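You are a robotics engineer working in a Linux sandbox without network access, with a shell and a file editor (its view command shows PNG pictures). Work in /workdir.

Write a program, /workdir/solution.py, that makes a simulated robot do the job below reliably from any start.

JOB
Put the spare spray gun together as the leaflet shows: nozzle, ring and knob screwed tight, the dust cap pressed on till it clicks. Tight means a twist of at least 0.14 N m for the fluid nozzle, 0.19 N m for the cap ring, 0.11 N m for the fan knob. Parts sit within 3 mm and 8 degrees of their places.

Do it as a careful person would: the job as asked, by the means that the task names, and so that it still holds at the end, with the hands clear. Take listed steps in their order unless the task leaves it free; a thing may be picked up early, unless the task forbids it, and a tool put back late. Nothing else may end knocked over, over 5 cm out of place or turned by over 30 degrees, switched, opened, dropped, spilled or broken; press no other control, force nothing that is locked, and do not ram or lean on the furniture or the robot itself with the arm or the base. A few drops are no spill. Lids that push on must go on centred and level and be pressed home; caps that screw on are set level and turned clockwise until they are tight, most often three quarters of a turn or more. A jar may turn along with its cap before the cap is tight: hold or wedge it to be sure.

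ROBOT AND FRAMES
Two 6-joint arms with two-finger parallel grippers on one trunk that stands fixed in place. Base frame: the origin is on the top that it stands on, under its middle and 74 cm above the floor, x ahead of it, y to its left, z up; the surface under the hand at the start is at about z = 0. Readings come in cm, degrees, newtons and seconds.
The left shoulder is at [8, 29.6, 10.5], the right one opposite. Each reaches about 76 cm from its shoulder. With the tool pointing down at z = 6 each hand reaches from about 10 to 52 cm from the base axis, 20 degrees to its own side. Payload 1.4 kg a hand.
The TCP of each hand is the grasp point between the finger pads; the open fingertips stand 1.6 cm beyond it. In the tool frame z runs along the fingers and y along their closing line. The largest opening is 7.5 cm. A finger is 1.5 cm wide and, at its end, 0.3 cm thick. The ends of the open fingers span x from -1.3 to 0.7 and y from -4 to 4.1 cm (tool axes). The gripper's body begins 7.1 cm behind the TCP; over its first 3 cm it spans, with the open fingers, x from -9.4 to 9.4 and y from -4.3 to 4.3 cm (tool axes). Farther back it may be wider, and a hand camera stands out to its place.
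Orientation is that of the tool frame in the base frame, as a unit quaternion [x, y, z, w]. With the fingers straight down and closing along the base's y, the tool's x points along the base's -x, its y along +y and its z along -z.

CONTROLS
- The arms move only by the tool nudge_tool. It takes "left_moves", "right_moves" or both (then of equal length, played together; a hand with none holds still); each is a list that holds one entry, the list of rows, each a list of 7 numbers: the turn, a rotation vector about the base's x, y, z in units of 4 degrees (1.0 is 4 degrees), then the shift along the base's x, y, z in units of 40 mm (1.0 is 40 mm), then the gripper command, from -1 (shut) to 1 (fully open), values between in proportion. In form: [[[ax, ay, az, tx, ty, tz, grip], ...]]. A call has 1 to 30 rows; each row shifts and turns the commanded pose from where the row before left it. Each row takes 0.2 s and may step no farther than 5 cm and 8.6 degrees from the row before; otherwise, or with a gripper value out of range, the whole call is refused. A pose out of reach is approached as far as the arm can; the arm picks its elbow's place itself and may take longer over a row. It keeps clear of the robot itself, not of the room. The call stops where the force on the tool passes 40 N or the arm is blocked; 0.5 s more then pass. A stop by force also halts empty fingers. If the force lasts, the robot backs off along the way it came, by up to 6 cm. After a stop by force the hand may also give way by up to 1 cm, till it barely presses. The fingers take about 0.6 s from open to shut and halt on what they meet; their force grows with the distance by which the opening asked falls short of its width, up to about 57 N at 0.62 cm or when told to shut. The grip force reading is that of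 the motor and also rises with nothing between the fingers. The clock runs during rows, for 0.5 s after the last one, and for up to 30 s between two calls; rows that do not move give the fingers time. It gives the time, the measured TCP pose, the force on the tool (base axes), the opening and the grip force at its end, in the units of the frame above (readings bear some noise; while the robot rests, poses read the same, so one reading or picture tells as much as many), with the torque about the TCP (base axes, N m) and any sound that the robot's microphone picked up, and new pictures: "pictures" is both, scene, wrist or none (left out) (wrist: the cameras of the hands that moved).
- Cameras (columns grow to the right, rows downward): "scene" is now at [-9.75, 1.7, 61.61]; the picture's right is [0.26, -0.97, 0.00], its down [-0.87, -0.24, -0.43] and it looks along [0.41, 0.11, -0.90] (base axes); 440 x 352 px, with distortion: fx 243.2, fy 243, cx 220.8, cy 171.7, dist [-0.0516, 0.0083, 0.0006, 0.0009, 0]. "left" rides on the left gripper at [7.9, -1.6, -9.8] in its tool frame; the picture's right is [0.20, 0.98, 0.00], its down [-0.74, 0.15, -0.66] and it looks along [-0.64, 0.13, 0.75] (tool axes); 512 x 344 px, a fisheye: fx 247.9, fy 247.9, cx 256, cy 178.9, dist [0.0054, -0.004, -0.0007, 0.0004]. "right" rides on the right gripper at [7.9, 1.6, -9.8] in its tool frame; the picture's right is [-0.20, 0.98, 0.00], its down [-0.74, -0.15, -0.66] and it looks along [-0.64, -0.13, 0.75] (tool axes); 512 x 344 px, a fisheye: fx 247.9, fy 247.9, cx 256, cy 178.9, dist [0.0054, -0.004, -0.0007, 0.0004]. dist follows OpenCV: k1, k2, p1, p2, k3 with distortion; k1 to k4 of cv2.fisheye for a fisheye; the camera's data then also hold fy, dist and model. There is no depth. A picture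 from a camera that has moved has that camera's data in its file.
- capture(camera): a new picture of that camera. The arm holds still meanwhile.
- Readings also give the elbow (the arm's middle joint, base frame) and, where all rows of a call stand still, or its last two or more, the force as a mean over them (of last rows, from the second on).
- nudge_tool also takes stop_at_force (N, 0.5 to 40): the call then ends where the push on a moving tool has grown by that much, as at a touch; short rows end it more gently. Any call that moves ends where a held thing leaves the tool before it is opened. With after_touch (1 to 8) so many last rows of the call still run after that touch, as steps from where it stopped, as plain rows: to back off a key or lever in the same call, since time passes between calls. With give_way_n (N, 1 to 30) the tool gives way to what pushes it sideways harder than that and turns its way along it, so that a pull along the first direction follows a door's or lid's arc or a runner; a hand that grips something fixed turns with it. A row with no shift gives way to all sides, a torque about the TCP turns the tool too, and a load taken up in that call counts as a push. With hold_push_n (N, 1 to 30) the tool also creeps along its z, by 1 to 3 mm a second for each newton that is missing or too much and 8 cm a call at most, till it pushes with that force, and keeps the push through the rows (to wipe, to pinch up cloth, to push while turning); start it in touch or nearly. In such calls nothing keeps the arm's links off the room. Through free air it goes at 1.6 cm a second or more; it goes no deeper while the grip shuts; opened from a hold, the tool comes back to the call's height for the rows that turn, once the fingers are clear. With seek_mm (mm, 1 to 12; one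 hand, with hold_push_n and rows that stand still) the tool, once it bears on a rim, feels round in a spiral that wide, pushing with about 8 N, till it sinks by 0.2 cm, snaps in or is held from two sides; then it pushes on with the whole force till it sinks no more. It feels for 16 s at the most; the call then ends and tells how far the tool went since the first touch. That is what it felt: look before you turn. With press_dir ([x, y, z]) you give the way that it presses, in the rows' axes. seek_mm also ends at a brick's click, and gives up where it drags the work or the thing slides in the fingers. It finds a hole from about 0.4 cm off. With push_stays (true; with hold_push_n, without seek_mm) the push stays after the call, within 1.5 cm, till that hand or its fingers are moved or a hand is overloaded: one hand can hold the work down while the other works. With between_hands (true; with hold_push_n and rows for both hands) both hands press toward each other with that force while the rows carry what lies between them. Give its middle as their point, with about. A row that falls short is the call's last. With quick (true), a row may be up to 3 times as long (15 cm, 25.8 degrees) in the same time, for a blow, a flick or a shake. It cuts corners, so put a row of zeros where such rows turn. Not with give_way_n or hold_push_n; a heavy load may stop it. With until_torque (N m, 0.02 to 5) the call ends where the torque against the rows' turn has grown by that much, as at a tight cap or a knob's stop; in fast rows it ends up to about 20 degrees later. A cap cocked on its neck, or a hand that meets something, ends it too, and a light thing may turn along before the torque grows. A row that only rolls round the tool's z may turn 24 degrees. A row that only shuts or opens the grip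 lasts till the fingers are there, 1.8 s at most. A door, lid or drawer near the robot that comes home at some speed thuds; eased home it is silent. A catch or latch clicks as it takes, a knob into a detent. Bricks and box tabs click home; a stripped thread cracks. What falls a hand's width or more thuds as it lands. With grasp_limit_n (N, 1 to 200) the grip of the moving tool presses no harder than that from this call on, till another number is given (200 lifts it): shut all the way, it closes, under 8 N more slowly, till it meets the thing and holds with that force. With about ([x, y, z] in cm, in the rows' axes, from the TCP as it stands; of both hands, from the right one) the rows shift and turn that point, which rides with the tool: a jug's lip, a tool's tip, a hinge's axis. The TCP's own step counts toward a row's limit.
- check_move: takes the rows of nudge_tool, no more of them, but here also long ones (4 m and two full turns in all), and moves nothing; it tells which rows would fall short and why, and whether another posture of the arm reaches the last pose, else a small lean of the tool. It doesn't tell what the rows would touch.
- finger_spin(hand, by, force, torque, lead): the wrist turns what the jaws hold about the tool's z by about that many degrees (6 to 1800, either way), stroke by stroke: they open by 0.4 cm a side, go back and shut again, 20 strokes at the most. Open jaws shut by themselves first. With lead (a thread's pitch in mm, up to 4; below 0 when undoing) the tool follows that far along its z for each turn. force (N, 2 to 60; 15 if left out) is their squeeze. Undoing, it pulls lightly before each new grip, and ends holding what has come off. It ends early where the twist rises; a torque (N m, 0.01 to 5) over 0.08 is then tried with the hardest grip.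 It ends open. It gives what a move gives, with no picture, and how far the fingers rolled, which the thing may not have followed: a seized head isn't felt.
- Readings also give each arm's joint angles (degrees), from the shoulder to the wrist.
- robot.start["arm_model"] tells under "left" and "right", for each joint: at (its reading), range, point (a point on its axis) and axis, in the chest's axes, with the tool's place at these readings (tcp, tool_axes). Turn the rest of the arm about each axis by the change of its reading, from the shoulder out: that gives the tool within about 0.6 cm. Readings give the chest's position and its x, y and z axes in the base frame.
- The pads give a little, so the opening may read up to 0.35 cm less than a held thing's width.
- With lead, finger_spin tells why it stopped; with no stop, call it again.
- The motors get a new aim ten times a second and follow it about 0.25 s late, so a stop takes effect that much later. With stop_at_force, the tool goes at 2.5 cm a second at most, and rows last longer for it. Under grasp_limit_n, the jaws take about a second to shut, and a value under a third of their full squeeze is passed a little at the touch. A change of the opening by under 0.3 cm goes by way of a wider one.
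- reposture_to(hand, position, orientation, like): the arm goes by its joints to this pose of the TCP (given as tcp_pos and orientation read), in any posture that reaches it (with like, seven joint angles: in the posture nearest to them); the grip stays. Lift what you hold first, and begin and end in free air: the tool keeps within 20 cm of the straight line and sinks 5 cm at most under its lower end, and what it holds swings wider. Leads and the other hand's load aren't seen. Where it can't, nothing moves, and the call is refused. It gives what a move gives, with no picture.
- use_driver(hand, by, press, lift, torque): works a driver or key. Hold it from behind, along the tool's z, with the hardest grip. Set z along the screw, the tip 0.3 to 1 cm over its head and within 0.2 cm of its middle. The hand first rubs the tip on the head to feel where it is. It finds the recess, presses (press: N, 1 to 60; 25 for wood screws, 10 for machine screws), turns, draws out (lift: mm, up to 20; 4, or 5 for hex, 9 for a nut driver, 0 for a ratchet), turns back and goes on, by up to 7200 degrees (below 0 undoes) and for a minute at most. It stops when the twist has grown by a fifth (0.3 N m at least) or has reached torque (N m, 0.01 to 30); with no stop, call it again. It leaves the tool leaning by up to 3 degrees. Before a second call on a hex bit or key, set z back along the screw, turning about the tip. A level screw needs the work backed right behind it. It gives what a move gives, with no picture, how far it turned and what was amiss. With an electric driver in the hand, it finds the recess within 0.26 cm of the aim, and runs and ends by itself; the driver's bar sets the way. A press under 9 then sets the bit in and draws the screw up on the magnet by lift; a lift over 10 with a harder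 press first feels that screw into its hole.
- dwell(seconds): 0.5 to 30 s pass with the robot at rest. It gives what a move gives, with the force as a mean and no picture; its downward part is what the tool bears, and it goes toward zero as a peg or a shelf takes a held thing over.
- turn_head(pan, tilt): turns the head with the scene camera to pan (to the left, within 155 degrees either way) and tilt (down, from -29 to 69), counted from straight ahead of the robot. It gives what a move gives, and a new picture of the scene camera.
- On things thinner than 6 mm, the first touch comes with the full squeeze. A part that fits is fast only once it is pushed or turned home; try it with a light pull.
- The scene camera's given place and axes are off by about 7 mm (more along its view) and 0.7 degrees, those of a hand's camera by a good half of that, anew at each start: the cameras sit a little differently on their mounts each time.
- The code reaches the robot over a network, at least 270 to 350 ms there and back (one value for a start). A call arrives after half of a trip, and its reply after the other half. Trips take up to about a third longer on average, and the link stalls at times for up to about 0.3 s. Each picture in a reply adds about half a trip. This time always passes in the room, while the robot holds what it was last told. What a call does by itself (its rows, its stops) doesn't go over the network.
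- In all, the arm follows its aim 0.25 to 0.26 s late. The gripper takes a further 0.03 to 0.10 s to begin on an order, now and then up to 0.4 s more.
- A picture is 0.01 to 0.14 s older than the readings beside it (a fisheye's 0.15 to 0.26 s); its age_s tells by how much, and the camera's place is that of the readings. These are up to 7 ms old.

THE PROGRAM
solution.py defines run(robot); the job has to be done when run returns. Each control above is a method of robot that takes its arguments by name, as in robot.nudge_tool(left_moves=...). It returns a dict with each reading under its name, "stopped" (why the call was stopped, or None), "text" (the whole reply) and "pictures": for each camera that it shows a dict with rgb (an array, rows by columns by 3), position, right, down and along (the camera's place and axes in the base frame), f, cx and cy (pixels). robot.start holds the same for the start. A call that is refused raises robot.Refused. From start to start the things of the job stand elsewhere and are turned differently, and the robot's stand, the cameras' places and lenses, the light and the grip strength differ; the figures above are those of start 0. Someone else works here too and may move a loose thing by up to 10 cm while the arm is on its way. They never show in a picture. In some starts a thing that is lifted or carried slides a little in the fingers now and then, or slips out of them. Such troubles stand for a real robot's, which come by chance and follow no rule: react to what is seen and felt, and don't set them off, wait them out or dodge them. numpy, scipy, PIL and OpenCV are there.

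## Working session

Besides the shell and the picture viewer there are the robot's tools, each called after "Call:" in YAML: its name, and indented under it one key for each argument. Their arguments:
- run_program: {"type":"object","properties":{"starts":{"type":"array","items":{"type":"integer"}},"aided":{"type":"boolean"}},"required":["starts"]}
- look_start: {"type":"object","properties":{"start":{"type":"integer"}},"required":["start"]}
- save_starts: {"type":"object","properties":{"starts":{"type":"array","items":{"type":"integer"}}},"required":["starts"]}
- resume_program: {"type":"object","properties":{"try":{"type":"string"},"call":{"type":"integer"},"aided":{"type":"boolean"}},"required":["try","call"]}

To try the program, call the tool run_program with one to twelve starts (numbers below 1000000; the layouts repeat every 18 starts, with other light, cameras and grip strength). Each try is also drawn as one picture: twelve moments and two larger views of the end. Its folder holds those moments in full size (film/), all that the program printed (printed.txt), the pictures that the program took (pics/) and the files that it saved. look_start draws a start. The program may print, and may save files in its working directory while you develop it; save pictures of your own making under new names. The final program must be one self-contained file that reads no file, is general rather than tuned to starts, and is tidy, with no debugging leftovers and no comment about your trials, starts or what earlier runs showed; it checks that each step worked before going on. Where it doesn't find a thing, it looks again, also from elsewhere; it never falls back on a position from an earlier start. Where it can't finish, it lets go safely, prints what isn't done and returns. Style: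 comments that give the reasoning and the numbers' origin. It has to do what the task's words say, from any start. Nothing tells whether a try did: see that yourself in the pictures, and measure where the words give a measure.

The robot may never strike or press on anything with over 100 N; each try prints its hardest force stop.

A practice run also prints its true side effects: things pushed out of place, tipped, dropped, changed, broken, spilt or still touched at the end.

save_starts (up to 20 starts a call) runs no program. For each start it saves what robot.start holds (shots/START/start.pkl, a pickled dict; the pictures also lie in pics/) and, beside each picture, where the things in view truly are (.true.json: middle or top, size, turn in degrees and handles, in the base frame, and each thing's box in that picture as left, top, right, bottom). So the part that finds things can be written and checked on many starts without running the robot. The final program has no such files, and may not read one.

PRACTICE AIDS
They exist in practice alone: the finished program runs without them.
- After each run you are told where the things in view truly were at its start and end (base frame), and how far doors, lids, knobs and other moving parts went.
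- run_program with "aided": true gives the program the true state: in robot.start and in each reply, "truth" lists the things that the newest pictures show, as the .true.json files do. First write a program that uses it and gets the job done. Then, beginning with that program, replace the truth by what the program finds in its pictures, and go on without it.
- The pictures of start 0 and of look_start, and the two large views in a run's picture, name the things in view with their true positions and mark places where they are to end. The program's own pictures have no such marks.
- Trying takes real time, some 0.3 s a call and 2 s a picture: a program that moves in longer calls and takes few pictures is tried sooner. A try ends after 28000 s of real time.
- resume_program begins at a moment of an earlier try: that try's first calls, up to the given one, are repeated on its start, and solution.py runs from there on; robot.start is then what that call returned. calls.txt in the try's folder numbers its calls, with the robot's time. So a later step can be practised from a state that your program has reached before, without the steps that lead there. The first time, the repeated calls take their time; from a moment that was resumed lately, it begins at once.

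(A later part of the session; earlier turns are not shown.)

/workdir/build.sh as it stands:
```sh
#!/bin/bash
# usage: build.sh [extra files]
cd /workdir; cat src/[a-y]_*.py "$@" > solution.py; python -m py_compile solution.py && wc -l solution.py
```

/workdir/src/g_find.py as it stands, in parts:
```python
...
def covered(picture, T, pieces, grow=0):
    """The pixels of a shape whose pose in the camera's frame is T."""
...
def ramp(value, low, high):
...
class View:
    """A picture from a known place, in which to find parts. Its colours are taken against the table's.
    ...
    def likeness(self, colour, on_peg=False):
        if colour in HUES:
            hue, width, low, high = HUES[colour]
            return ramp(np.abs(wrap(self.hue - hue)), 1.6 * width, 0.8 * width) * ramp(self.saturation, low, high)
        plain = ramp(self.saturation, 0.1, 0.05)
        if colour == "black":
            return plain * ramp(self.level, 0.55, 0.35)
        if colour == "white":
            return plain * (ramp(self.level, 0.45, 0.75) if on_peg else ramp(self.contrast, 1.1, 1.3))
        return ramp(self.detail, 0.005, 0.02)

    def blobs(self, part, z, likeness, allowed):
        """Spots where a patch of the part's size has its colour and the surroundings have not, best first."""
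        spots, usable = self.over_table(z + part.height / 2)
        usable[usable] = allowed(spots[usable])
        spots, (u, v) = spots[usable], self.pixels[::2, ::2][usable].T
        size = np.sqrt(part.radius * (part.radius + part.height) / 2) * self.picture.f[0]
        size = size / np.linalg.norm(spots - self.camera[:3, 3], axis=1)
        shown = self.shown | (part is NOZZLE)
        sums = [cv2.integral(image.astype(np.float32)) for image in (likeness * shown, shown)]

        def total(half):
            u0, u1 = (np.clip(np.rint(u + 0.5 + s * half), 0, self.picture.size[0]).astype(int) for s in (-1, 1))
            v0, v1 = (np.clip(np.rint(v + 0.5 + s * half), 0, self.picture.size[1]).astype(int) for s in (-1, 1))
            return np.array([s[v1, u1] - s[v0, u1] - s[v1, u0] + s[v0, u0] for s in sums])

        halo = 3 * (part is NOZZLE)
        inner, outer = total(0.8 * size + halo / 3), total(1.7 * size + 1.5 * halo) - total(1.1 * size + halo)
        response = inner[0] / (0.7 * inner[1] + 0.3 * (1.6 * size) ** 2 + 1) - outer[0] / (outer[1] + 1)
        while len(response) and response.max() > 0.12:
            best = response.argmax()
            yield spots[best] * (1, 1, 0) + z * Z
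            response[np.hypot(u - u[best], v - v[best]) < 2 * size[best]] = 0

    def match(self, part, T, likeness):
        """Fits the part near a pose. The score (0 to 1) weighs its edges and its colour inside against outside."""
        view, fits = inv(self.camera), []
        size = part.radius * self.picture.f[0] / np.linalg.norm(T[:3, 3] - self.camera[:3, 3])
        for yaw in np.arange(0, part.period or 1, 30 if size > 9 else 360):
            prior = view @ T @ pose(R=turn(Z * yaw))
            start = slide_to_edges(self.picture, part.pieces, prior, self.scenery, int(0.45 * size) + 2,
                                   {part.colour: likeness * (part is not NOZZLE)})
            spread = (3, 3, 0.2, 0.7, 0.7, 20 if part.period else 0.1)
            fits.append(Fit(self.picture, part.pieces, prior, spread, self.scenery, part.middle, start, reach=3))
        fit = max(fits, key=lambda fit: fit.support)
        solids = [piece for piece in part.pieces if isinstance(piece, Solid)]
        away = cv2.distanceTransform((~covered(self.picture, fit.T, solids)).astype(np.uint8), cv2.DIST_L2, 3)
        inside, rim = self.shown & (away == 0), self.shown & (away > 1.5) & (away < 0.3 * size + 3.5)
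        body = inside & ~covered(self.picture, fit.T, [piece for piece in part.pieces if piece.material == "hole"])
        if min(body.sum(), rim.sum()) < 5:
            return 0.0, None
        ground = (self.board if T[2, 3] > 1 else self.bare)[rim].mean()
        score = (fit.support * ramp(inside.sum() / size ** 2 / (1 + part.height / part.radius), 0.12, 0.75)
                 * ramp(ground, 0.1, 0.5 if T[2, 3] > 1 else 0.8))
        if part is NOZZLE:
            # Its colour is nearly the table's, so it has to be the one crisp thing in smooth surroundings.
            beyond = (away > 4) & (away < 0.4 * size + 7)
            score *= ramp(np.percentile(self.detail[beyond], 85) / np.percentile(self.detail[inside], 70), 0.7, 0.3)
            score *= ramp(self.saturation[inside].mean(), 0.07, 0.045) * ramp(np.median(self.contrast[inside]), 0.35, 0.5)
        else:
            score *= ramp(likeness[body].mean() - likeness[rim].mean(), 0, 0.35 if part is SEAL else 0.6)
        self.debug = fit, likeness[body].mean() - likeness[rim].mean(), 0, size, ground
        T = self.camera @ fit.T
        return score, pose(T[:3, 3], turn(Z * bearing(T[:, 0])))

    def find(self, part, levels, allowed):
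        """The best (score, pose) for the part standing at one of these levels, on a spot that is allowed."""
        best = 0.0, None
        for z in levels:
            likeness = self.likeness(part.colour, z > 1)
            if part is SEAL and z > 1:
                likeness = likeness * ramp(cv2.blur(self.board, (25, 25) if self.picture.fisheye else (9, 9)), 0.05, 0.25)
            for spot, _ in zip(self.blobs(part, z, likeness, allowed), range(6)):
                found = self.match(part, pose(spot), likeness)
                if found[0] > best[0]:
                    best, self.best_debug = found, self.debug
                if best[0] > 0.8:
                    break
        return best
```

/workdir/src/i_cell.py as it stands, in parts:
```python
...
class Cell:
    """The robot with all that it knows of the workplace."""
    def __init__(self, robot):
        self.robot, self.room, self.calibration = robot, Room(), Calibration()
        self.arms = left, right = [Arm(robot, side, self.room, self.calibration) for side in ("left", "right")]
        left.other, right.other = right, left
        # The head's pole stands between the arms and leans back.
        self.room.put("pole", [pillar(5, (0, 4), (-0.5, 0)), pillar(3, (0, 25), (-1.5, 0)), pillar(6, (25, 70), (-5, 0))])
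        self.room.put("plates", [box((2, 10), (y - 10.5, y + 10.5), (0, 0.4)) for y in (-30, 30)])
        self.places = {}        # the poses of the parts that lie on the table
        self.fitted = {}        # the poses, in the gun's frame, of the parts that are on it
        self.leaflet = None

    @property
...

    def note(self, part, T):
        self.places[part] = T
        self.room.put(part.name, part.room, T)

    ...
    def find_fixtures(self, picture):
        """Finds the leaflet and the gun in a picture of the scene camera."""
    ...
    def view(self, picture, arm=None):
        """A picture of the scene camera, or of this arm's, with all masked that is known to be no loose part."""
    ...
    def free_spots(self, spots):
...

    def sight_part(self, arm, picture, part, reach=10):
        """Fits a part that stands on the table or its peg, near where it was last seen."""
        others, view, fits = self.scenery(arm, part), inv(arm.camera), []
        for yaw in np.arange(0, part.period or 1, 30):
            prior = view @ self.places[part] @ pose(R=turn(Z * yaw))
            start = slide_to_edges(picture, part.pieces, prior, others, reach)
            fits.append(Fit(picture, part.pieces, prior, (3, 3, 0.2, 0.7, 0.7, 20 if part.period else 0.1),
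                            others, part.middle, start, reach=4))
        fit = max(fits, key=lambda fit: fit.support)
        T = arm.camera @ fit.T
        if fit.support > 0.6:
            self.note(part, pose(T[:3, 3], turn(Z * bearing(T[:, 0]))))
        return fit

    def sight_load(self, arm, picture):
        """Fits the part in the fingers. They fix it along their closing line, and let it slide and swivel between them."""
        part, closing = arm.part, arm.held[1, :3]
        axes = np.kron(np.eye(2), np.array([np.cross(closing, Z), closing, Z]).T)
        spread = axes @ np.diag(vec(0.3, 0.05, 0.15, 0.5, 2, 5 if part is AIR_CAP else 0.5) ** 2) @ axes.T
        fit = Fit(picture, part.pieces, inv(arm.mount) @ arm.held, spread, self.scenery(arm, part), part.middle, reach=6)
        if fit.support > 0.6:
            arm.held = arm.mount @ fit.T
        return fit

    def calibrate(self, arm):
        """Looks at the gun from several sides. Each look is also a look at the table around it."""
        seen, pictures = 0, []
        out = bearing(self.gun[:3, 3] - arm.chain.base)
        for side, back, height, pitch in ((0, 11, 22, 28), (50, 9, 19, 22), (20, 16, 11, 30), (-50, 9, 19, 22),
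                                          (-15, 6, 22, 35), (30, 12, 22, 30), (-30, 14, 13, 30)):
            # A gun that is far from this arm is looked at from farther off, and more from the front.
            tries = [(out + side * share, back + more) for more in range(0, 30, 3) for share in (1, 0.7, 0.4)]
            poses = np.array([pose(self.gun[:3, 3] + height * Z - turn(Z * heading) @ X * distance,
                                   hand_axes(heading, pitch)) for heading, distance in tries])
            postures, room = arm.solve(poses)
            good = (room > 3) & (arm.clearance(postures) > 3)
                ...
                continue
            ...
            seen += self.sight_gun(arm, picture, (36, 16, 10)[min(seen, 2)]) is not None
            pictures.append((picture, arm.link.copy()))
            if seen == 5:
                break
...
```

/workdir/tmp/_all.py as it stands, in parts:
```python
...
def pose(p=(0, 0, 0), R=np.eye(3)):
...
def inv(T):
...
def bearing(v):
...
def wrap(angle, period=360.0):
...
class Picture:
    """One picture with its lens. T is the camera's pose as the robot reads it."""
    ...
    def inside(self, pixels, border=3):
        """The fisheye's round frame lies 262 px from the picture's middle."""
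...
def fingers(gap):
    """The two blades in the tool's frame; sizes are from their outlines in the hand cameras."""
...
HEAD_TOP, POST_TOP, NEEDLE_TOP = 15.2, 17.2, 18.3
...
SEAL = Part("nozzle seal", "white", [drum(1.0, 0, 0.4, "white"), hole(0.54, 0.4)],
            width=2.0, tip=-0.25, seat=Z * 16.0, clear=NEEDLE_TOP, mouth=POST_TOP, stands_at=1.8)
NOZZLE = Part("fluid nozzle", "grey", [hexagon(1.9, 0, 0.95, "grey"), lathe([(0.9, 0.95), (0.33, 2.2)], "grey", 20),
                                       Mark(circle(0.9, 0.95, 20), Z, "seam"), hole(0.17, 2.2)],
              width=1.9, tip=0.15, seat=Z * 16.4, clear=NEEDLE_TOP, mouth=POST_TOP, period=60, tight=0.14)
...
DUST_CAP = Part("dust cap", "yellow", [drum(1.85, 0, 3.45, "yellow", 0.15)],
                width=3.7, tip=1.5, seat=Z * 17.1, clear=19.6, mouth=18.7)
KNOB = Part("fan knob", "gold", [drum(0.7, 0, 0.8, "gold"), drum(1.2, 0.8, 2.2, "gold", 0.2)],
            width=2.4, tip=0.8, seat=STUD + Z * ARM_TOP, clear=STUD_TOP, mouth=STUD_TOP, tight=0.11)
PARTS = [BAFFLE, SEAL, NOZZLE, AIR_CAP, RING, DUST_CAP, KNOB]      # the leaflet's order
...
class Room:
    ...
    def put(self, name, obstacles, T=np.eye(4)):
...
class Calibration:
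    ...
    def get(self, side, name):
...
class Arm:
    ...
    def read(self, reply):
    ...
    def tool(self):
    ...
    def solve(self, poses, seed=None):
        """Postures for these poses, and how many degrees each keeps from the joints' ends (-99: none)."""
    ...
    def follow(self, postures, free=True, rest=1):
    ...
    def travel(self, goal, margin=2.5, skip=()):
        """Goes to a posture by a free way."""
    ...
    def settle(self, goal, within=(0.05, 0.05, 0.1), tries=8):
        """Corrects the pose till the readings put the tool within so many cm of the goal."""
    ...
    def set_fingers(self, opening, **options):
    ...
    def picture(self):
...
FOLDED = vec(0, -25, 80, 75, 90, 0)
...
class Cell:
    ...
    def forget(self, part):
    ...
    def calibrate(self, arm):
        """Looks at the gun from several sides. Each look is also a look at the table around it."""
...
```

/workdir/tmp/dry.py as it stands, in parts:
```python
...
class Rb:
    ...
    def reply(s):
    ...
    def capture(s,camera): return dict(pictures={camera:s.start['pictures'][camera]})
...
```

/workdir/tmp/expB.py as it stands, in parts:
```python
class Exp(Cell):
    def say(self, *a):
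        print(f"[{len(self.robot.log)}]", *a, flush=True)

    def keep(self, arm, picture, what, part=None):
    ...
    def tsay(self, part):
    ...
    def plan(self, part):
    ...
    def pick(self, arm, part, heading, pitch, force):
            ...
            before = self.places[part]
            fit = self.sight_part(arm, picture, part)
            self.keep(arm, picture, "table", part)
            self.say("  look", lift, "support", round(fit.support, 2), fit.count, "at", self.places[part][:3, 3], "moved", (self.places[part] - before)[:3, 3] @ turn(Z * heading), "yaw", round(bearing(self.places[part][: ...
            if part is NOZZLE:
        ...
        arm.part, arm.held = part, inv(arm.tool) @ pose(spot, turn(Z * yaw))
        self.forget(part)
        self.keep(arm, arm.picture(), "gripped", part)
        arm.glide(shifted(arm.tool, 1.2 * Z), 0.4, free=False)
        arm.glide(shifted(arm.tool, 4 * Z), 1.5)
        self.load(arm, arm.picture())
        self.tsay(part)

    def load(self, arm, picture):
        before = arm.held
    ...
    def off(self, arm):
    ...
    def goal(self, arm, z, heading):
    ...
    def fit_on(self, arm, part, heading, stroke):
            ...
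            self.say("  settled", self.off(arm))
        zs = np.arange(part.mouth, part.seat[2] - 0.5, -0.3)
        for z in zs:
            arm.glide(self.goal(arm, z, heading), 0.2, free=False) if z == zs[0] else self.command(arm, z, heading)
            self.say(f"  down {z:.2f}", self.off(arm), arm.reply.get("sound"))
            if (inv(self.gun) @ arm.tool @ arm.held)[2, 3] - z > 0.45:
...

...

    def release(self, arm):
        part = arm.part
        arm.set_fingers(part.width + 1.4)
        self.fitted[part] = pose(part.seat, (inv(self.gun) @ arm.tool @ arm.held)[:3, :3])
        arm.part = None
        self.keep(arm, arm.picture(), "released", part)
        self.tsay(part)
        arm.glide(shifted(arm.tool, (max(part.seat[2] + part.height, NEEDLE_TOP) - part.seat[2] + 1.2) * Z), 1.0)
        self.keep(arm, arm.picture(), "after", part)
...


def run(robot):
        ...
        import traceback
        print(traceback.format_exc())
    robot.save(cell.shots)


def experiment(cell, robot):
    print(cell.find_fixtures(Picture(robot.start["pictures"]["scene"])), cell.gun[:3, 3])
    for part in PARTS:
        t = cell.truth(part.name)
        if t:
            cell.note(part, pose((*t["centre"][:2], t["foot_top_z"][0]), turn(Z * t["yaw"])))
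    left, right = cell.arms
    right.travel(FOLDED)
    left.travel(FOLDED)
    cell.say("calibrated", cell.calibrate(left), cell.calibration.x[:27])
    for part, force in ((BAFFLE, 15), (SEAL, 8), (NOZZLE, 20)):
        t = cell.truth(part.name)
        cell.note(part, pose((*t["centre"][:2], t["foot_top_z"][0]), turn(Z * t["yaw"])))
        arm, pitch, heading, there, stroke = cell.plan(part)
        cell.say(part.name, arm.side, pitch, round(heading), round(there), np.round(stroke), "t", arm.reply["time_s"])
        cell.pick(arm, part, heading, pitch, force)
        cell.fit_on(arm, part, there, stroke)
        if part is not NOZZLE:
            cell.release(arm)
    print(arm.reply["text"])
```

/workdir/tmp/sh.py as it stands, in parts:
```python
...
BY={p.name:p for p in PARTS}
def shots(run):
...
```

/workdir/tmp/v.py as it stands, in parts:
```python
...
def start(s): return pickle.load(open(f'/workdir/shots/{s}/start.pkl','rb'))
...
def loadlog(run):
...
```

View /workdir/tmp/a.png

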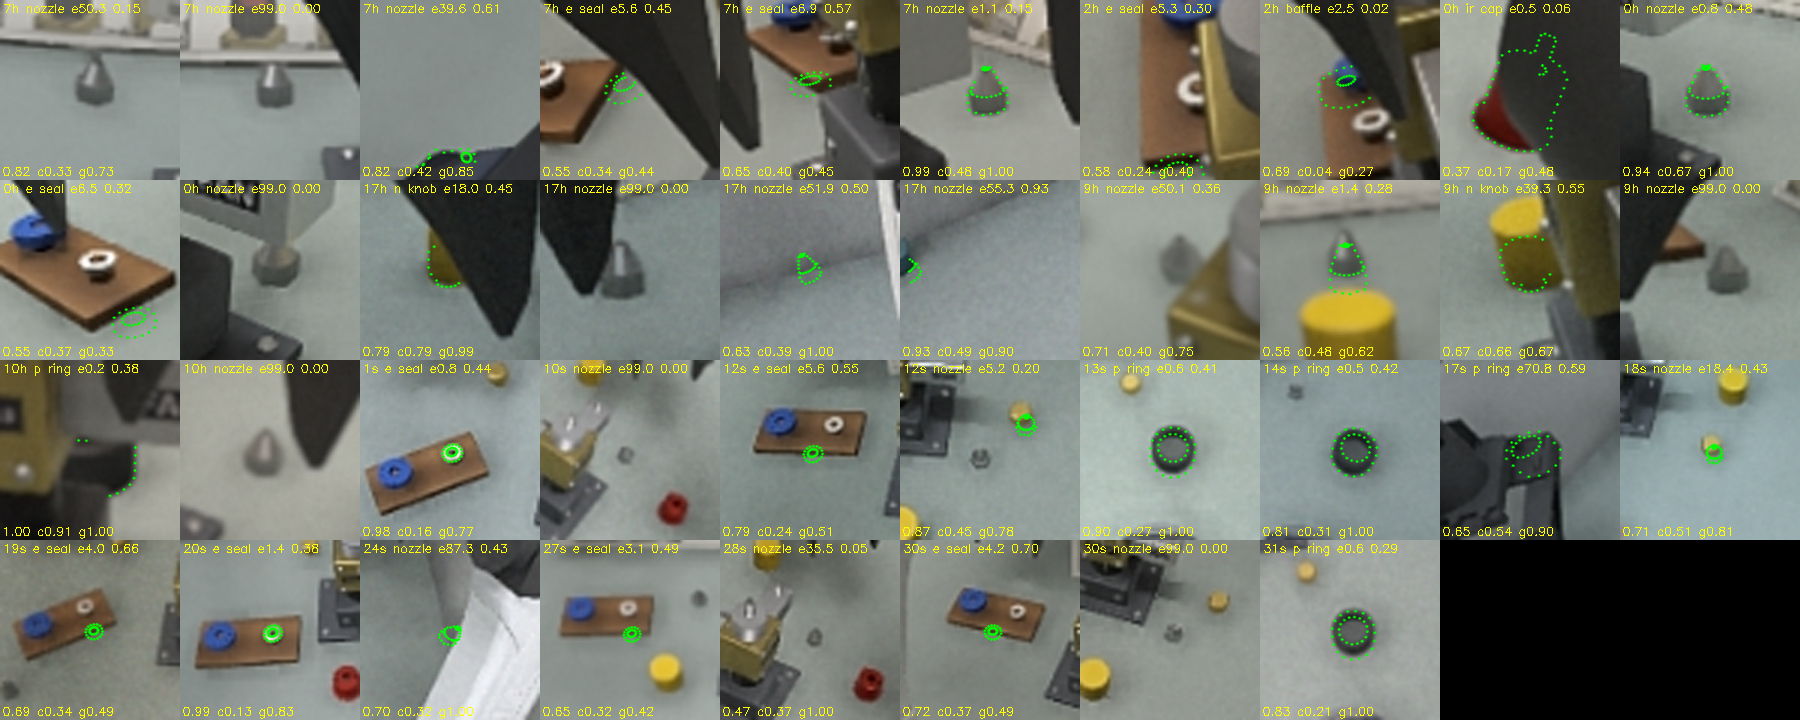

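```bash
cd /workdir; python - <<'E'
s=open('/workdir/src/g_find.py').read()
s=s.replace('''            return plain * (ramp(self.level, 0.45, 0.75) if on_peg else ramp(self.contrast, 1.1, 1.3))
''','''            if not on_peg:
                return plain * ramp(self.contrast, 1.1, 1.3)
            return ramp(self.saturation, 0.13, 0.07) * ramp(self.level, 0.45, 0.75) * self.board_outline()
''')
s=s.replace('''    def blobs(self''','''    def board_outline(self):
        """The pixels within the outline of the largest patch of the peg board's colour."""
        mask = np.zeros(self.shown.shape, np.uint8)
        patches = cv2.findContours(((self.board > 0.5) & self.shown).astype(np.uint8), cv2.RETR_EXTERNAL, cv2.CHAIN_APPROX_SIMPLE)[0]
        if patches:
            cv2.fillPoly(mask, [cv2.convexHull(max(patches, key=cv2.contourArea))], 1)
        return cv2.erode(mask, np.ones((3, 3)))

    def blobs(self''')
s=s.replace('''            if part is SEAL and z > 1:
                likeness = likeness * ramp(cv2.blur(self.board, (25, 25) if self.picture.fisheye else (9, 9)), 0.05, 0.25)
''','')
s=s.replace("def match(self, part, T, likeness):",'def match(self, part, T, expected=False):')
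s=s.replace('''        view, fits = inv(self.camera), []
        size = part.radius''','''        view, fits, likeness = inv(self.camera), [], self.likeness(part.colour, T[2, 3] > 1)
        size = part.radius''')
s=s.replace("int(0.45 * size) + 2,","int(size * (1.3 / part.radius if expected else 0.45)) + 2,")
s=s.replace('''            beyond = (away > 4) & (away < 0.4 * size + 7)
            score *= ramp(np.percentile(self.detail[beyond], 85) / np.percentile(self.detail[inside], 70), 0.7, 0.3)
''','''            beyond = (away > 4) & (away < 0.4 * size + 7) & (self.shown | (not expected))
            around = np.percentile(np.r_[self.detail[beyond], 0], 50 if expected else 85)
            score *= ramp(around / np.percentile(self.detail[inside], 70), 0.7, 0.3) * ramp(inside.sum() / size ** 2, 1.5, 2.5)
''')
s=s.replace('''            likeness = self.likeness(part.colour, z > 1)
            for spot, _ in zip(self.blobs(part, z, likeness, allowed), range(6)):
                found = self.match(part, pose(spot), likeness)''','''            for spot, _ in zip(self.blobs(part, z, allowed), range(6)):
                found = self.match(part, pose(spot))''')
s=s.replace("def blobs(self, part, z, likeness, allowed):","def blobs(self, part, z, allowed):").replace("        shown = self.shown | (part is NOZZLE)\n","        likeness, shown = self.likeness(part.colour, z > 1), self.shown | (part is NOZZLE)\n")
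open('/workdir/src/g_find.py','w').write(s)

s=open('/workdir/src/i_cell.py').read()
a=s.index("    def sight_part("); b=s.index("    def sight_load(")
s=s[:a]+'''    def level(self, part):
        """The height at which a loose part stands: on its peg, until it has been taken off."""
        return 0.0 if part in self.taken else part.stands_at

    def survey(self, view, trust=1.0):
        """Notes every loose part that a view shows better than it was seen, or clearly elsewhere."""
        for part in PARTS:
            if part in self.fitted or any(arm.part is part for arm in self.arms):
                continue

            def allowed(spots):
                good = self.free_spots(spots)
                for spot in self.not_at[part]:
                    good &= np.linalg.norm((spots - spot)[:, :2], axis=1) > 2.5
                return good

            score, T = view.find(part, [self.level(part)], allowed)
            if score < (0.55 if part is NOZZLE else 0.3):
                continue
            elsewhere = part in self.places and np.linalg.norm((T - self.places[part])[:2, 3]) > 3
            if part not in self.places or score * trust > self.sure[part] or (elsewhere and score > 0.85 and part is not NOZZLE):
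                self.note(part, pose((*T[:2, 3], self.level(part)), T[:3, :3]), score * trust)

    def sight_part(self, view, part):
        """Fits a part from close by, near where it was seen last."""
        T = pose((*self.places[part][:2, 3], self.level(part)), self.places[part][:3, :3])
        score, found = view.match(part, T, expected=True)
        if score < 0.8:
            near = view.find(part, [T[2, 3]], lambda spots: np.linalg.norm((spots - T[:3, 3])[:, :2], axis=1) < 4)
            score, found = max((score, found), near, key=lambda found: found[0])
        if score > 0.55:
            self.note(part, found, score)
        return score

'''+s[b:]
s=s.replace('''    def note(self, part, T):
        self.places[part] = T
''','''    def note(self, part, T, score=1.0):
        self.places[part], self.sure[part] = T, score
''')
s=s.replace('''        self.leaflet = None
''','''        self.sure = {}          # the scores with which the loose parts were seen
        self.not_at = {part: [] for part in PARTS}
        self.taken = set()
        self.leaflet = None
''')
s=s.replace("seen, pictures = 0, []","seen = 0").replace("            pictures.append((picture, arm.link.copy()))\n","            if seen > 1:\n                self.survey(self.view(picture, arm), 0.9)\n")
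open('/workdir/src/i_cell.py','w').write(s)
E
OMP_NUM_THREADS=1 python tmp/f4.py
cat > tmp/f5.py <<'E'
# close looks of run 008 through sight_part
from f3 import *
for run in ('008_start7','008_start9','008_start4'):
    L=loadlog(run); c=Cell(type('R',(),dict(start=L['start']))); c.find_fixtures(Picture(L['start']['pictures']['scene']))
    for s in shots(run):
        if s['what']!='table': continue
        p=BY[s['part']]; cam=s['tool']@s['mount']; pic=s['pic']; sc=[(fingers(round(s['gap'],1)),inv(s['mount']))]
        v=View(pic,cam,sc,covered(pic,sc[0][1],sc[0][0],3)); c.note(p,s['place']); r=c.sight_part(v,p); g=v.debug
        t=[t for t in s['truth'] if t['name']==p.name][0]
        print(run,s['call'],p.name,round(r,2),round(g[0].support,2),round(g[1],2),round(g[4],2),c.places[p][:3,3]-(*t['centre'][:2],t['foot_top_z'][0]),round(wrap(bearing(c.places[p][:,0])-t['yaw'],60)) if p is NOZZLE else '')
E
python tmp/f5.py
```

```text
air baffle visible 72 found 75 weak 1 false []
nozzle seal visible 74 found 72 weak 5 false []
fluid nozzle visible 73 found 58 weak 15 false [0.36, 0.38, 0.4, 0.43, 0.44, 0.5, 0.93]
air cap visible 70 found 74 weak 1 false []
cap ring visible 79 found 84 weak 4 false [0.59]
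dust cap visible 71 found 77 weak 0 false []
fan knob visible 92 found 96 weak 0 false [0.31, 0.31, 0.45, 0.55]
33
008_start7 14 air baffle 0.99 0.99 0.94 0.75 [ 1.38 -0.29  0.2 ] 
008_start7 16 air baffle 1.0 1.0 0.92 0.71 [ 1.36 -0.29  0.18] 
008_start7 18 air baffle 0.99 0.99 0.91 0.7 [ 1.36 -0.27  0.23] 
008_start7 53 nozzle seal 0.96 0.96 0.86 0.94 [ 1.51 -0.27 -0.03] 
008_start7 55 nozzle seal 1.0 1.0 0.81 0.82 [ 1.47 -0.31  0.01] 
008_start7 58 nozzle seal 0.94 0.94 0.38 0.66 [ 1.55 -0.25  0.06] 
008_start7 87 fluid nozzle 0.74 0.74 0.5 1.0 [ 1.23 -0.56  0.14] -3
008_start7 89 fluid nozzle 0.73 0.16 0.02 1.0 [ 1.14 -0.6   0.22] 3
008_start7 94 fluid nozzle 0.33 0.24 -0.08 0.91 [0. 0. 0.] 0
008_start9 14 air baffle 0.95 0.95 0.94 0.69 [1.14 0.37 0.12] 
008_start9 16 air baffle 0.99 0.99 0.93 0.67 [1.08 0.3  0.18] 
008_start9 21 air baffle 0.95 0.95 0.92 0.61 [1.06 0.35 0.22] 
008_start9 57 nozzle seal 1.0 1.0 0.86 0.94 [1.3  0.25 0.03] 
008_start9 59 nozzle seal 1.0 1.0 0.85 0.77 [1.2  0.23 0.1 ] 
008_start9 61 nozzle seal 0.82 0.82 0.42 0.64 [1.26 0.2  0.11] 
008_start4 14 air baffle 0.99 0.99 0.92 0.59 [-0.51  0.1   0.1 ] 
008_start4 16 air baffle 0.99 0.99 0.92 0.53 [-0.54  0.16  0.16] 
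008_start4 20 air baffle 0.97 0.98 0.78 0.49 [-0.57 -0.01  0.14] 
008_start4 49 nozzle seal 1.0 1.0 0.88 0.97 [-0.2  -0.14 -0.02] 
008_start4 51 nozzle seal 1.0 1.0 0.85 0.88 [-0.24 -0.16  0.02] 
008_start4 55 nozzle seal 0.98 0.98 0.66 0.69 [-0.22 -0.22  0.08] 
008_start4 86 fluid nozzle 0.7 0.7 0.3 0.98 [-0.28  0.    0.08] 1
008_start4 88 fluid nozzle 0.77 0.16 0.02 1.0 [-0.27 -0.01  0.09] 2
008_start4 90 fluid nozzle 0.7 0.34 0.01 0.88 [-0.34  0.01  0.15] -1
```

```bash
cd /workdir; python - <<'E'
s=open('tmp/expB.py').read()
s=s.replace('''        print(f"[{len(self.robot.log)}]", *a, flush=True)''','''        with open("dbg.txt", "a") as f:
            print(f"[{len(self.robot.log)}]", *a, file=f)''')
s=s.replace('''            fit = self.sight_part(arm, picture, part)
''','''            score = self.sight_part(self.view(picture, arm), part)
            if score < 0.55 and lift == 2.8:
                self.forget(part)
                self.survey(self.view(picture, arm))
                self.say("  moved?", self.places.get(part, np.eye(4))[:3, 3])
                return False
''')
s=s.replace('''"support", round(fit.support, 2), fit.count, "at"''','''"score", round(score, 2), "at"''')
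s=s.replace('''        self.forget(part)
        self.keep(arm, arm.picture(), "gripped", part)''','''        self.forget(part)
        self.taken.add(part)
        self.keep(arm, arm.picture(), "gripped", part)''')
s=s.replace('''        self.load(arm, arm.picture())
        self.tsay(part)
''','''        self.load(arm, arm.picture())
        self.tsay(part)
        return True
''')
s=s.replace('''        zs = np.arange(part.mouth, part.seat[2] - 0.5, -0.3)''','''        zs = np.arange(part.mouth, part.seat[2] - (3 if part is DUST_CAP else 0.5), -0.3)''')
s=s.replace('''> 0.45:
                break''','''> (2.2 if part is DUST_CAP else 0.45) or "click" in arm.reply["text"]:
                self.say(arm.reply["text"].split("\\n")[-3:])
                break''')
s=s.replace('''arm.reply.get("sound"))''','''self.noise(arm))''')
s=s.replace('''    def release(self, arm):''','''    def noise(self, arm):
        return {k: v for k, v in arm.reply.items() if k not in self.robot.start}

    def height(self, arm):
        return (inv(self.gun) @ arm.tool @ arm.held)[2, 3]

    def screw(self, arm, part, stroke, pitch, force):
        total, heading = 0, stroke[0] - 10
        for n in range(14):
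            low = stroke[1] + 10
            while heading > low + 5:
                step = min(16, heading - low)
                z = self.height(arm) - 0.25
                q = [arm.solve(self.goal(arm, z, heading - t * step), arm.q)[0][0] for t in (1 / 3, 2 / 3, 1)]
                arm.follow(q, free=False)
                heading -= step
                total += step
                actual = bearing(arm.tool[:, 1]) - 90
                self.say(f"  turn {total:.0f} lag {wrap(actual - heading):.1f}", self.off(arm), arm.reply[arm.side + "_finger_force"], self.noise(arm))
                if arm.moment[2] > 2.5 * part.tight or self.noise(arm):
                    self.keep(arm, arm.picture(), "held", part)
                    self.tsay(part)
                    return
            self.keep(arm, arm.picture(), "held", part)
            self.tsay(part)
            z = self.height(arm)
            arm.set_fingers(2 * part.radius + 1.1)
            back = stroke[0] - 5 if not part.period else actual + (stroke[0] - actual) // 60 * 60
            hs = np.linspace(heading, back, int(abs(back - heading) / 7) + 2)[1:]
            arm.follow([arm.solve(self.goal(arm, z + 0.05, h), arm.q)[0][0] for h in hs])
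            heading = back
            arm.settle(self.goal(arm, z, heading), (0.07, 0.07, 0.07), 3)
            self.keep(arm, arm.picture(), "held", part)
            self.tsay(part)
            arm.set_fingers(0, grasp_limit_n=force)
            self.say("  regrip", self.off(arm))

    def release(self, arm):''')
s=s.replace("        arm.set_fingers(part.width + 1.4)\n","        arm.set_fingers(2 * part.radius + 1.2)\n")
s=s.replace("(max(part.seat[2] + part.height, NEEDLE_TOP) - part.seat[2] + 1.2) * Z)","(max(part.seat[2] + part.height, NEEDLE_TOP * (part is not KNOB)) - part.seat[2] - part.tip + 1.2) * Z)")
s=s.replace('''        arm.part = None
''','''        arm.part = None
        self.room.put("stack", [(T @ p.room[0][0], *p.room[0][1:]) for p, T in self.fitted.items()], self.gun)
''')
s=s[:s.index("def experiment(")]+'''def experiment(cell, robot):
    picture = Picture(robot.start["pictures"]["scene"])
    cell.find_fixtures(picture)
    cell.survey(cell.view(picture), 0.5)
    left, right = cell.arms
    right.travel(FOLDED)
    left.travel(FOLDED)
    cell.survey(cell.view(Picture(robot.capture(camera="scene")["pictures"]["scene"])), 0.5)
    cell.say("calibrated", cell.calibrate(left), {p.name: T[:2, 3] for p, T in cell.places.items()})
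    done = {left}
    for part, force in zip(PARTS, (15, 8, 25, 20, 25, 45, 25)):
        for _ in range(3):
            arm, pitch, heading, there, stroke = cell.plan(part)
            if np.abs(arm.other.q - FOLDED).max() > 3:
                arm.other.travel(FOLDED)
            if arm not in done:
                cell.say("calibrated", cell.calibrate(arm))
                done.add(arm)
                continue
            cell.say(part.name, arm.side, pitch, round(heading), round(there), np.round(stroke), "t", arm.reply["time_s"])
            if cell.pick(arm, part, heading, pitch, force):
                break
        cell.fit_on(arm, part, there, stroke)
        if part.tight:
            cell.screw(arm, part, stroke, pitch, force)
        cell.release(arm)
    arm.travel(FOLDED)
'''
s=s.replace("print(traceback.format_exc())","cell.say(traceback.format_exc()); print(traceback.format_exc()[-200:])")
open('tmp/expC.py','w').write(s)
E
./build.sh tmp/logged.py tmp/expC.py && python tmp/dry.py 7 2>&1 | tail -5; tail -5 /tmp/dbg.txt | cut -c1-200; rm /tmp/dbg.txt
```

```text
1616 solution.py
    at_pick = Grips(arm, part, self.places[part][:3, 3], 4, ("table",))
                               ~~~~~~~~~~~^^^^^^
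KeyError: <solution.Part object at 0x7f5bbd55b230>

calls 10 rows 158
  File "/workdir/solution.py", line 1412, in plan
    at_pick = Grips(arm, part, self.places[part][:3, 3], 4, ("table",))
                               ~~~~~~~~~~~^^^^^^
KeyError: <solution.Part object at 0x7f5bbd55b230>
```

Call:
run_program:
  starts: [7,9,4,15,11,8]
  aided: true

```text
start 7: the program ran to its end; ended at 233 s after 139 calls; force stops 0; side effects: gun air cap is still touched; picture: runs/010_start7/film.png
truly, at the start (base frame, cm): air baffle middle [26.2, 27.3, 2.2], turned -81.0 degrees; nozzle seal middle [27.1, 21.2, 2.0], turned -81.0 degrees; air cap middle [42.2, -31.4, 1.8], turned -123.0 degrees; fluid nozzle middle [38.1, 12.1, 1.1], turned -83.0 degrees; cap ring middle [23.7, -19.7, 1.4], turned 97.0 degrees; dust cap middle [15.4, -8.4, 1.7], turned 4.0 degrees; fan knob middle [31.1, -29.7, 1.1], turned 82.0 degrees; peg board middle [26.6, 24.3, 1.2], turned -81.0 degrees; leaflet middle [54.1, 5.8, 13.3], turned -87.0 degrees; sealed lacquer tin middle [65.5, -49.0, 3.9], turned -130.0 degrees; painted swatch middle [66.5, 56.0, 0.9], turned -65.0 degrees
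truly, at the end (base frame, cm): air baffle middle [25.5, 3.9, 15.6], turned -91.0 degrees; nozzle seal middle [25.5, 4.0, 16.2], turned -109.0 degrees; air cap middle [33.4, 1.2, 22.0], turned -117.0 degrees; fluid nozzle middle [25.5, 4.0, 17.8], turned -52.0 degrees; cap ring middle [23.7, -19.7, 1.4], turned 97.0 degrees; dust cap middle [15.4, -8.4, 1.7], turned 4.0 degrees; fan knob middle [31.1, -29.7, 1.1], turned 82.0 degrees; leaflet middle [54.1, 5.8, 13.3], turned -87.0 degrees; peg board middle [26.6, 24.3, 1.2], turned -81.0 degrees
           ~~~~~~~~~^^^^^^^^^^^^
  File "solution.py", line 1114, in line
    raise Blocked(f"a pose is out of the {self.side} arm's reach")
<run_path>.Blocked: a pose is out of the right arm's reach

start 9: the program ran to its end; ended at 238 s after 149 calls; force stops 0; side effects: none; picture: runs/010_start9/film.png
truly, at the start (base frame, cm): air baffle middle [31.7, 29.1, 2.2], turned -85.0 degrees; nozzle seal middle [32.2, 23.0, 2.0], turned -85.0 degrees; air cap middle [14.9, -7.1, 1.8], turned 108.0 degrees; fluid nozzle middle [35.4, 14.1, 1.1], turned 22.0 degrees; cap ring middle [24.2, -33.6, 1.4], turned 94.0 degrees; dust cap middle [22.9, 16.4, 1.7], turned 128.0 degrees; fan knob middle [47.8, -15.6, 1.1], turned -136.0 degrees; peg board middle [32.0, 26.1, 1.2], turned -85.0 degrees; leaflet middle [54.2, 15.3, 13.3], turned -88.0 degrees; sealed lacquer tin middle [65.5, -49.0, 3.9], turned -130.0 degrees; painted swatch middle [66.5, 56.0, 0.9], turned -65.0 degrees
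truly, at the end (base frame, cm): air baffle middle [25.5, 4.0, 15.6], turned -112.0 degrees; nozzle seal middle [25.5, 4.0, 16.2], turned -121.0 degrees; air cap middle [25.1, 4.0, 18.4], turned 90.0 degrees; fluid nozzle middle [25.5, 4.0, 17.8], turned 62.0 degrees; cap ring middle [24.2, -33.6, 1.4], turned 94.0 degrees; dust cap middle [22.9, 16.4, 1.7], turned 128.0 degrees; fan knob middle [47.8, -15.6, 1.1], turned -136.0 degrees; peg board middle [32.0, 26.3, 1.2], turned -85.0 degrees; leaflet middle [54.2, 15.3, 13.3], turned -88.0 degrees
(f"the {self.side} arm was stopped: {stopped}")
<run_path>.Blocked: the right arm was stopped: stopped in row 22 (right hand): the held thing left the tool; the commanded pose is now the measured one

start 4: the program ran to its end; ended at 300 s after 197 calls; force stops 0; side effects: gun ring is still touched; picture: runs/010_start4/film.png
truly, at the start (base frame, cm): air baffle middle [32.2, 31.1, 2.2], turned -89.0 degrees; nozzle seal middle [32.2, 24.9, 2.0], turned -89.0 degrees; air cap middle [12.6, 0.4, 1.8], turned 71.0 degrees; fluid nozzle middle [40.9, 20.9, 1.1], turned 35.0 degrees; cap ring middle [25.8, -16.6, 1.4], turned 174.0 degrees; dust cap middle [40.9, 8.1, 1.7], turned -42.0 degrees; fan knob middle [40.4, -20.3, 1.1], turned -112.0 degrees; peg board middle [32.2, 28.1, 1.2], turned -89.0 degrees; leaflet middle [58.0, -6.8, 13.3], turned -84.0 degrees; sealed lacquer tin middle [70.5, -49.0, 3.9], turned -130.0 degrees; painted swatch middle [71.5, 56.0, 0.9], turned -65.0 degrees
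truly, at the end (base frame, cm): air baffle middle [30.5, 4.0, 15.6], turned -158.0 degrees; nozzle seal middle [30.5, 3.9, 16.2], turned -120.0 degrees; air cap middle [30.4, 4.6, 18.4], turned 88.0 degrees; cap ring middle [30.5, 3.3, 19.1], turned -163.0 degrees; dust cap middle [40.9, 8.1, 1.7], turned -42.0 degrees; fan knob middle [40.4, -20.3, 1.1], turned -112.0 degrees; peg board middle [32.2, 28.1, 1.2], turned -89.0 degrees; leaflet middle [58.0, -6.8, 13.3], turned -84.0 degrees
           ~~~~~~~~~~~~^^
Refused: row 1 steps farther than a row can; nothing moved

start 15: the program ran to its end; ended at 164 s after 98 calls; force stops 0; side effects: none; picture: runs/010_start15/film.png
truly, at the start (base frame, cm): air baffle middle [16.9, 21.7, 2.2], turned -66.0 degrees; nozzle seal middle [19.4, 16.0, 2.0], turned -66.0 degrees; air cap middle [27.3, -13.9, 1.8], turned -136.0 degrees; fluid nozzle middle [37.2, 34.5, 1.1], turned 14.0 degrees; cap ring middle [28.7, -26.6, 1.4], turned -143.0 degrees; dust cap middle [18.9, 3.1, 1.7], turned 70.0 degrees; fan knob middle [36.3, -12.6, 1.1], turned -99.0 degrees; peg board middle [18.1, 18.9, 1.2], turned -66.0 degrees; leaflet middle [56.6, -3.9, 13.3], turned -92.0 degrees; sealed lacquer tin middle [65.5, -49.0, 3.9], turned -130.0 degrees; painted swatch middle [66.5, 56.0, 0.9], turned -65.0 degrees
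truly, at the end (base frame, cm): air baffle middle [25.5, 4.0, 15.6], turned -84.0 degrees; nozzle seal middle [25.5, 4.0, 16.2], turned -79.0 degrees; air cap middle [27.3, -13.9, 1.8], turned -136.0 degrees; fluid nozzle middle [42.1, 29.7, 1.1], turned 31.0 degrees; cap ring middle [28.7, -26.6, 1.4], turned -143.0 degrees; dust cap middle [18.9, 3.1, 1.7], turned 70.0 degrees; fan knob middle [36.3, -12.6, 1.1], turned -99.0 degrees; peg board middle [18.1, 18.9, 1.2], turned -66.0 degrees; painted swatch middle [66.5, 56.0, 0.9], turned -65.0 degrees; leaflet middle [56.6, -3.9, 13.3], turned -92.0 degrees
n.py", line 1412, in plan
    at_pick = Grips(arm, part, self.places[part][:3, 3], 4, ("table",))
                               ~~~~~~~~~~~^^^^^^
KeyError: <<run_path>.Part object at 0x7fa97b5ba490>

start 11: the program ran to its end; ended at 449 s after 283 calls; force stops 0; side effects: none; picture: runs/010_start11/film.png
truly, at the start (base frame, cm): air baffle middle [33.5, 18.1, 2.2], turned -83.0 degrees; nozzle seal middle [34.2, 12.0, 2.0], turned -83.0 degrees; air cap middle [14.7, 7.0, 1.8], turned -77.0 degrees; fluid nozzle middle [17.5, -5.9, 1.1], turned 20.0 degrees; cap ring middle [27.4, -21.5, 1.4], turned 104.0 degrees; fan knob middle [16.6, -23.2, 1.1], turned 137.0 degrees; peg board middle [33.9, 15.2, 1.2], turned -83.0 degrees; leaflet middle [56.5, 7.9, 13.3], turned -94.0 degrees; sealed lacquer tin middle [65.5, -49.0, 3.9], turned -130.0 degrees; painted swatch middle [66.5, 56.0, 0.9], turned -65.0 degrees
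truly, at the end (base frame, cm): cap ring middle [25.5, 4.0, 15.9], turned -147.0 degrees; dust cap middle [25.5, 4.1, 19.0], turned 56.0 degrees; fan knob middle [25.5, -2.6, 13.7], turned -61.0 degrees; peg board middle [33.8, 15.1, 1.2], turned -84.0 degrees; leaflet middle [56.5, 7.9, 13.3], turned -94.0 degrees

start 8: the program ran to its end; ended at 143 s after 79 calls; force stops 0; side effects: gun seal is still touched; picture: runs/010_start8/film.png
truly, at the start (base frame, cm): air baffle middle [21.7, 29.1, 2.2], turned -71.0 degrees; nozzle seal middle [23.7, 23.2, 2.0], turned -71.0 degrees; air cap middle [38.1, 6.9, 1.8], turned 170.0 degrees; fluid nozzle middle [11.2, 12.0, 1.1], turned 57.0 degrees; cap ring middle [33.8, -15.4, 1.4], turned 92.0 degrees; dust cap middle [11.5, -3.8, 1.7], turned 8.0 degrees; fan knob middle [24.7, -13.9, 1.1], turned -108.0 degrees; peg board middle [22.7, 26.3, 1.2], turned -71.0 degrees; leaflet middle [56.7, 2.4, 13.3], turned -93.0 degrees; sealed lacquer tin middle [65.5, -49.0, 3.9], turned -130.0 degrees; painted swatch middle [66.5, 56.0, 0.9], turned -65.0 degrees
truly, at the end (base frame, cm): air baffle middle [25.5, 4.0, 15.6], turned -68.0 degrees; nozzle seal middle [23.8, 23.3, 3.6], turned -71.0 degrees; air cap middle [38.1, 6.9, 1.8], turned 170.0 degrees; fluid nozzle middle [11.2, 12.0, 1.1], turned 57.0 degrees; cap ring middle [33.8, -15.4, 1.4], turned 92.0 degrees; dust cap middle [11.5, -3.8, 1.7], turned 8.0 degrees; fan knob middle [24.7, -13.9, 1.1], turned -108.0 degrees; peg board middle [22.7, 26.2, 1.2], turned -71.0 degrees; leaflet middle [56.7, 2.4, 13.3], turned -93.0 degrees
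           ~~~~~~~~~^^^^^^^^^^^^
  File "solution.py", line 1114, in line
    raise Blocked(f"a pose is out of the {self.side} arm's reach")
<run_path>.Blocked: a pose is out of the right arm's reach
```

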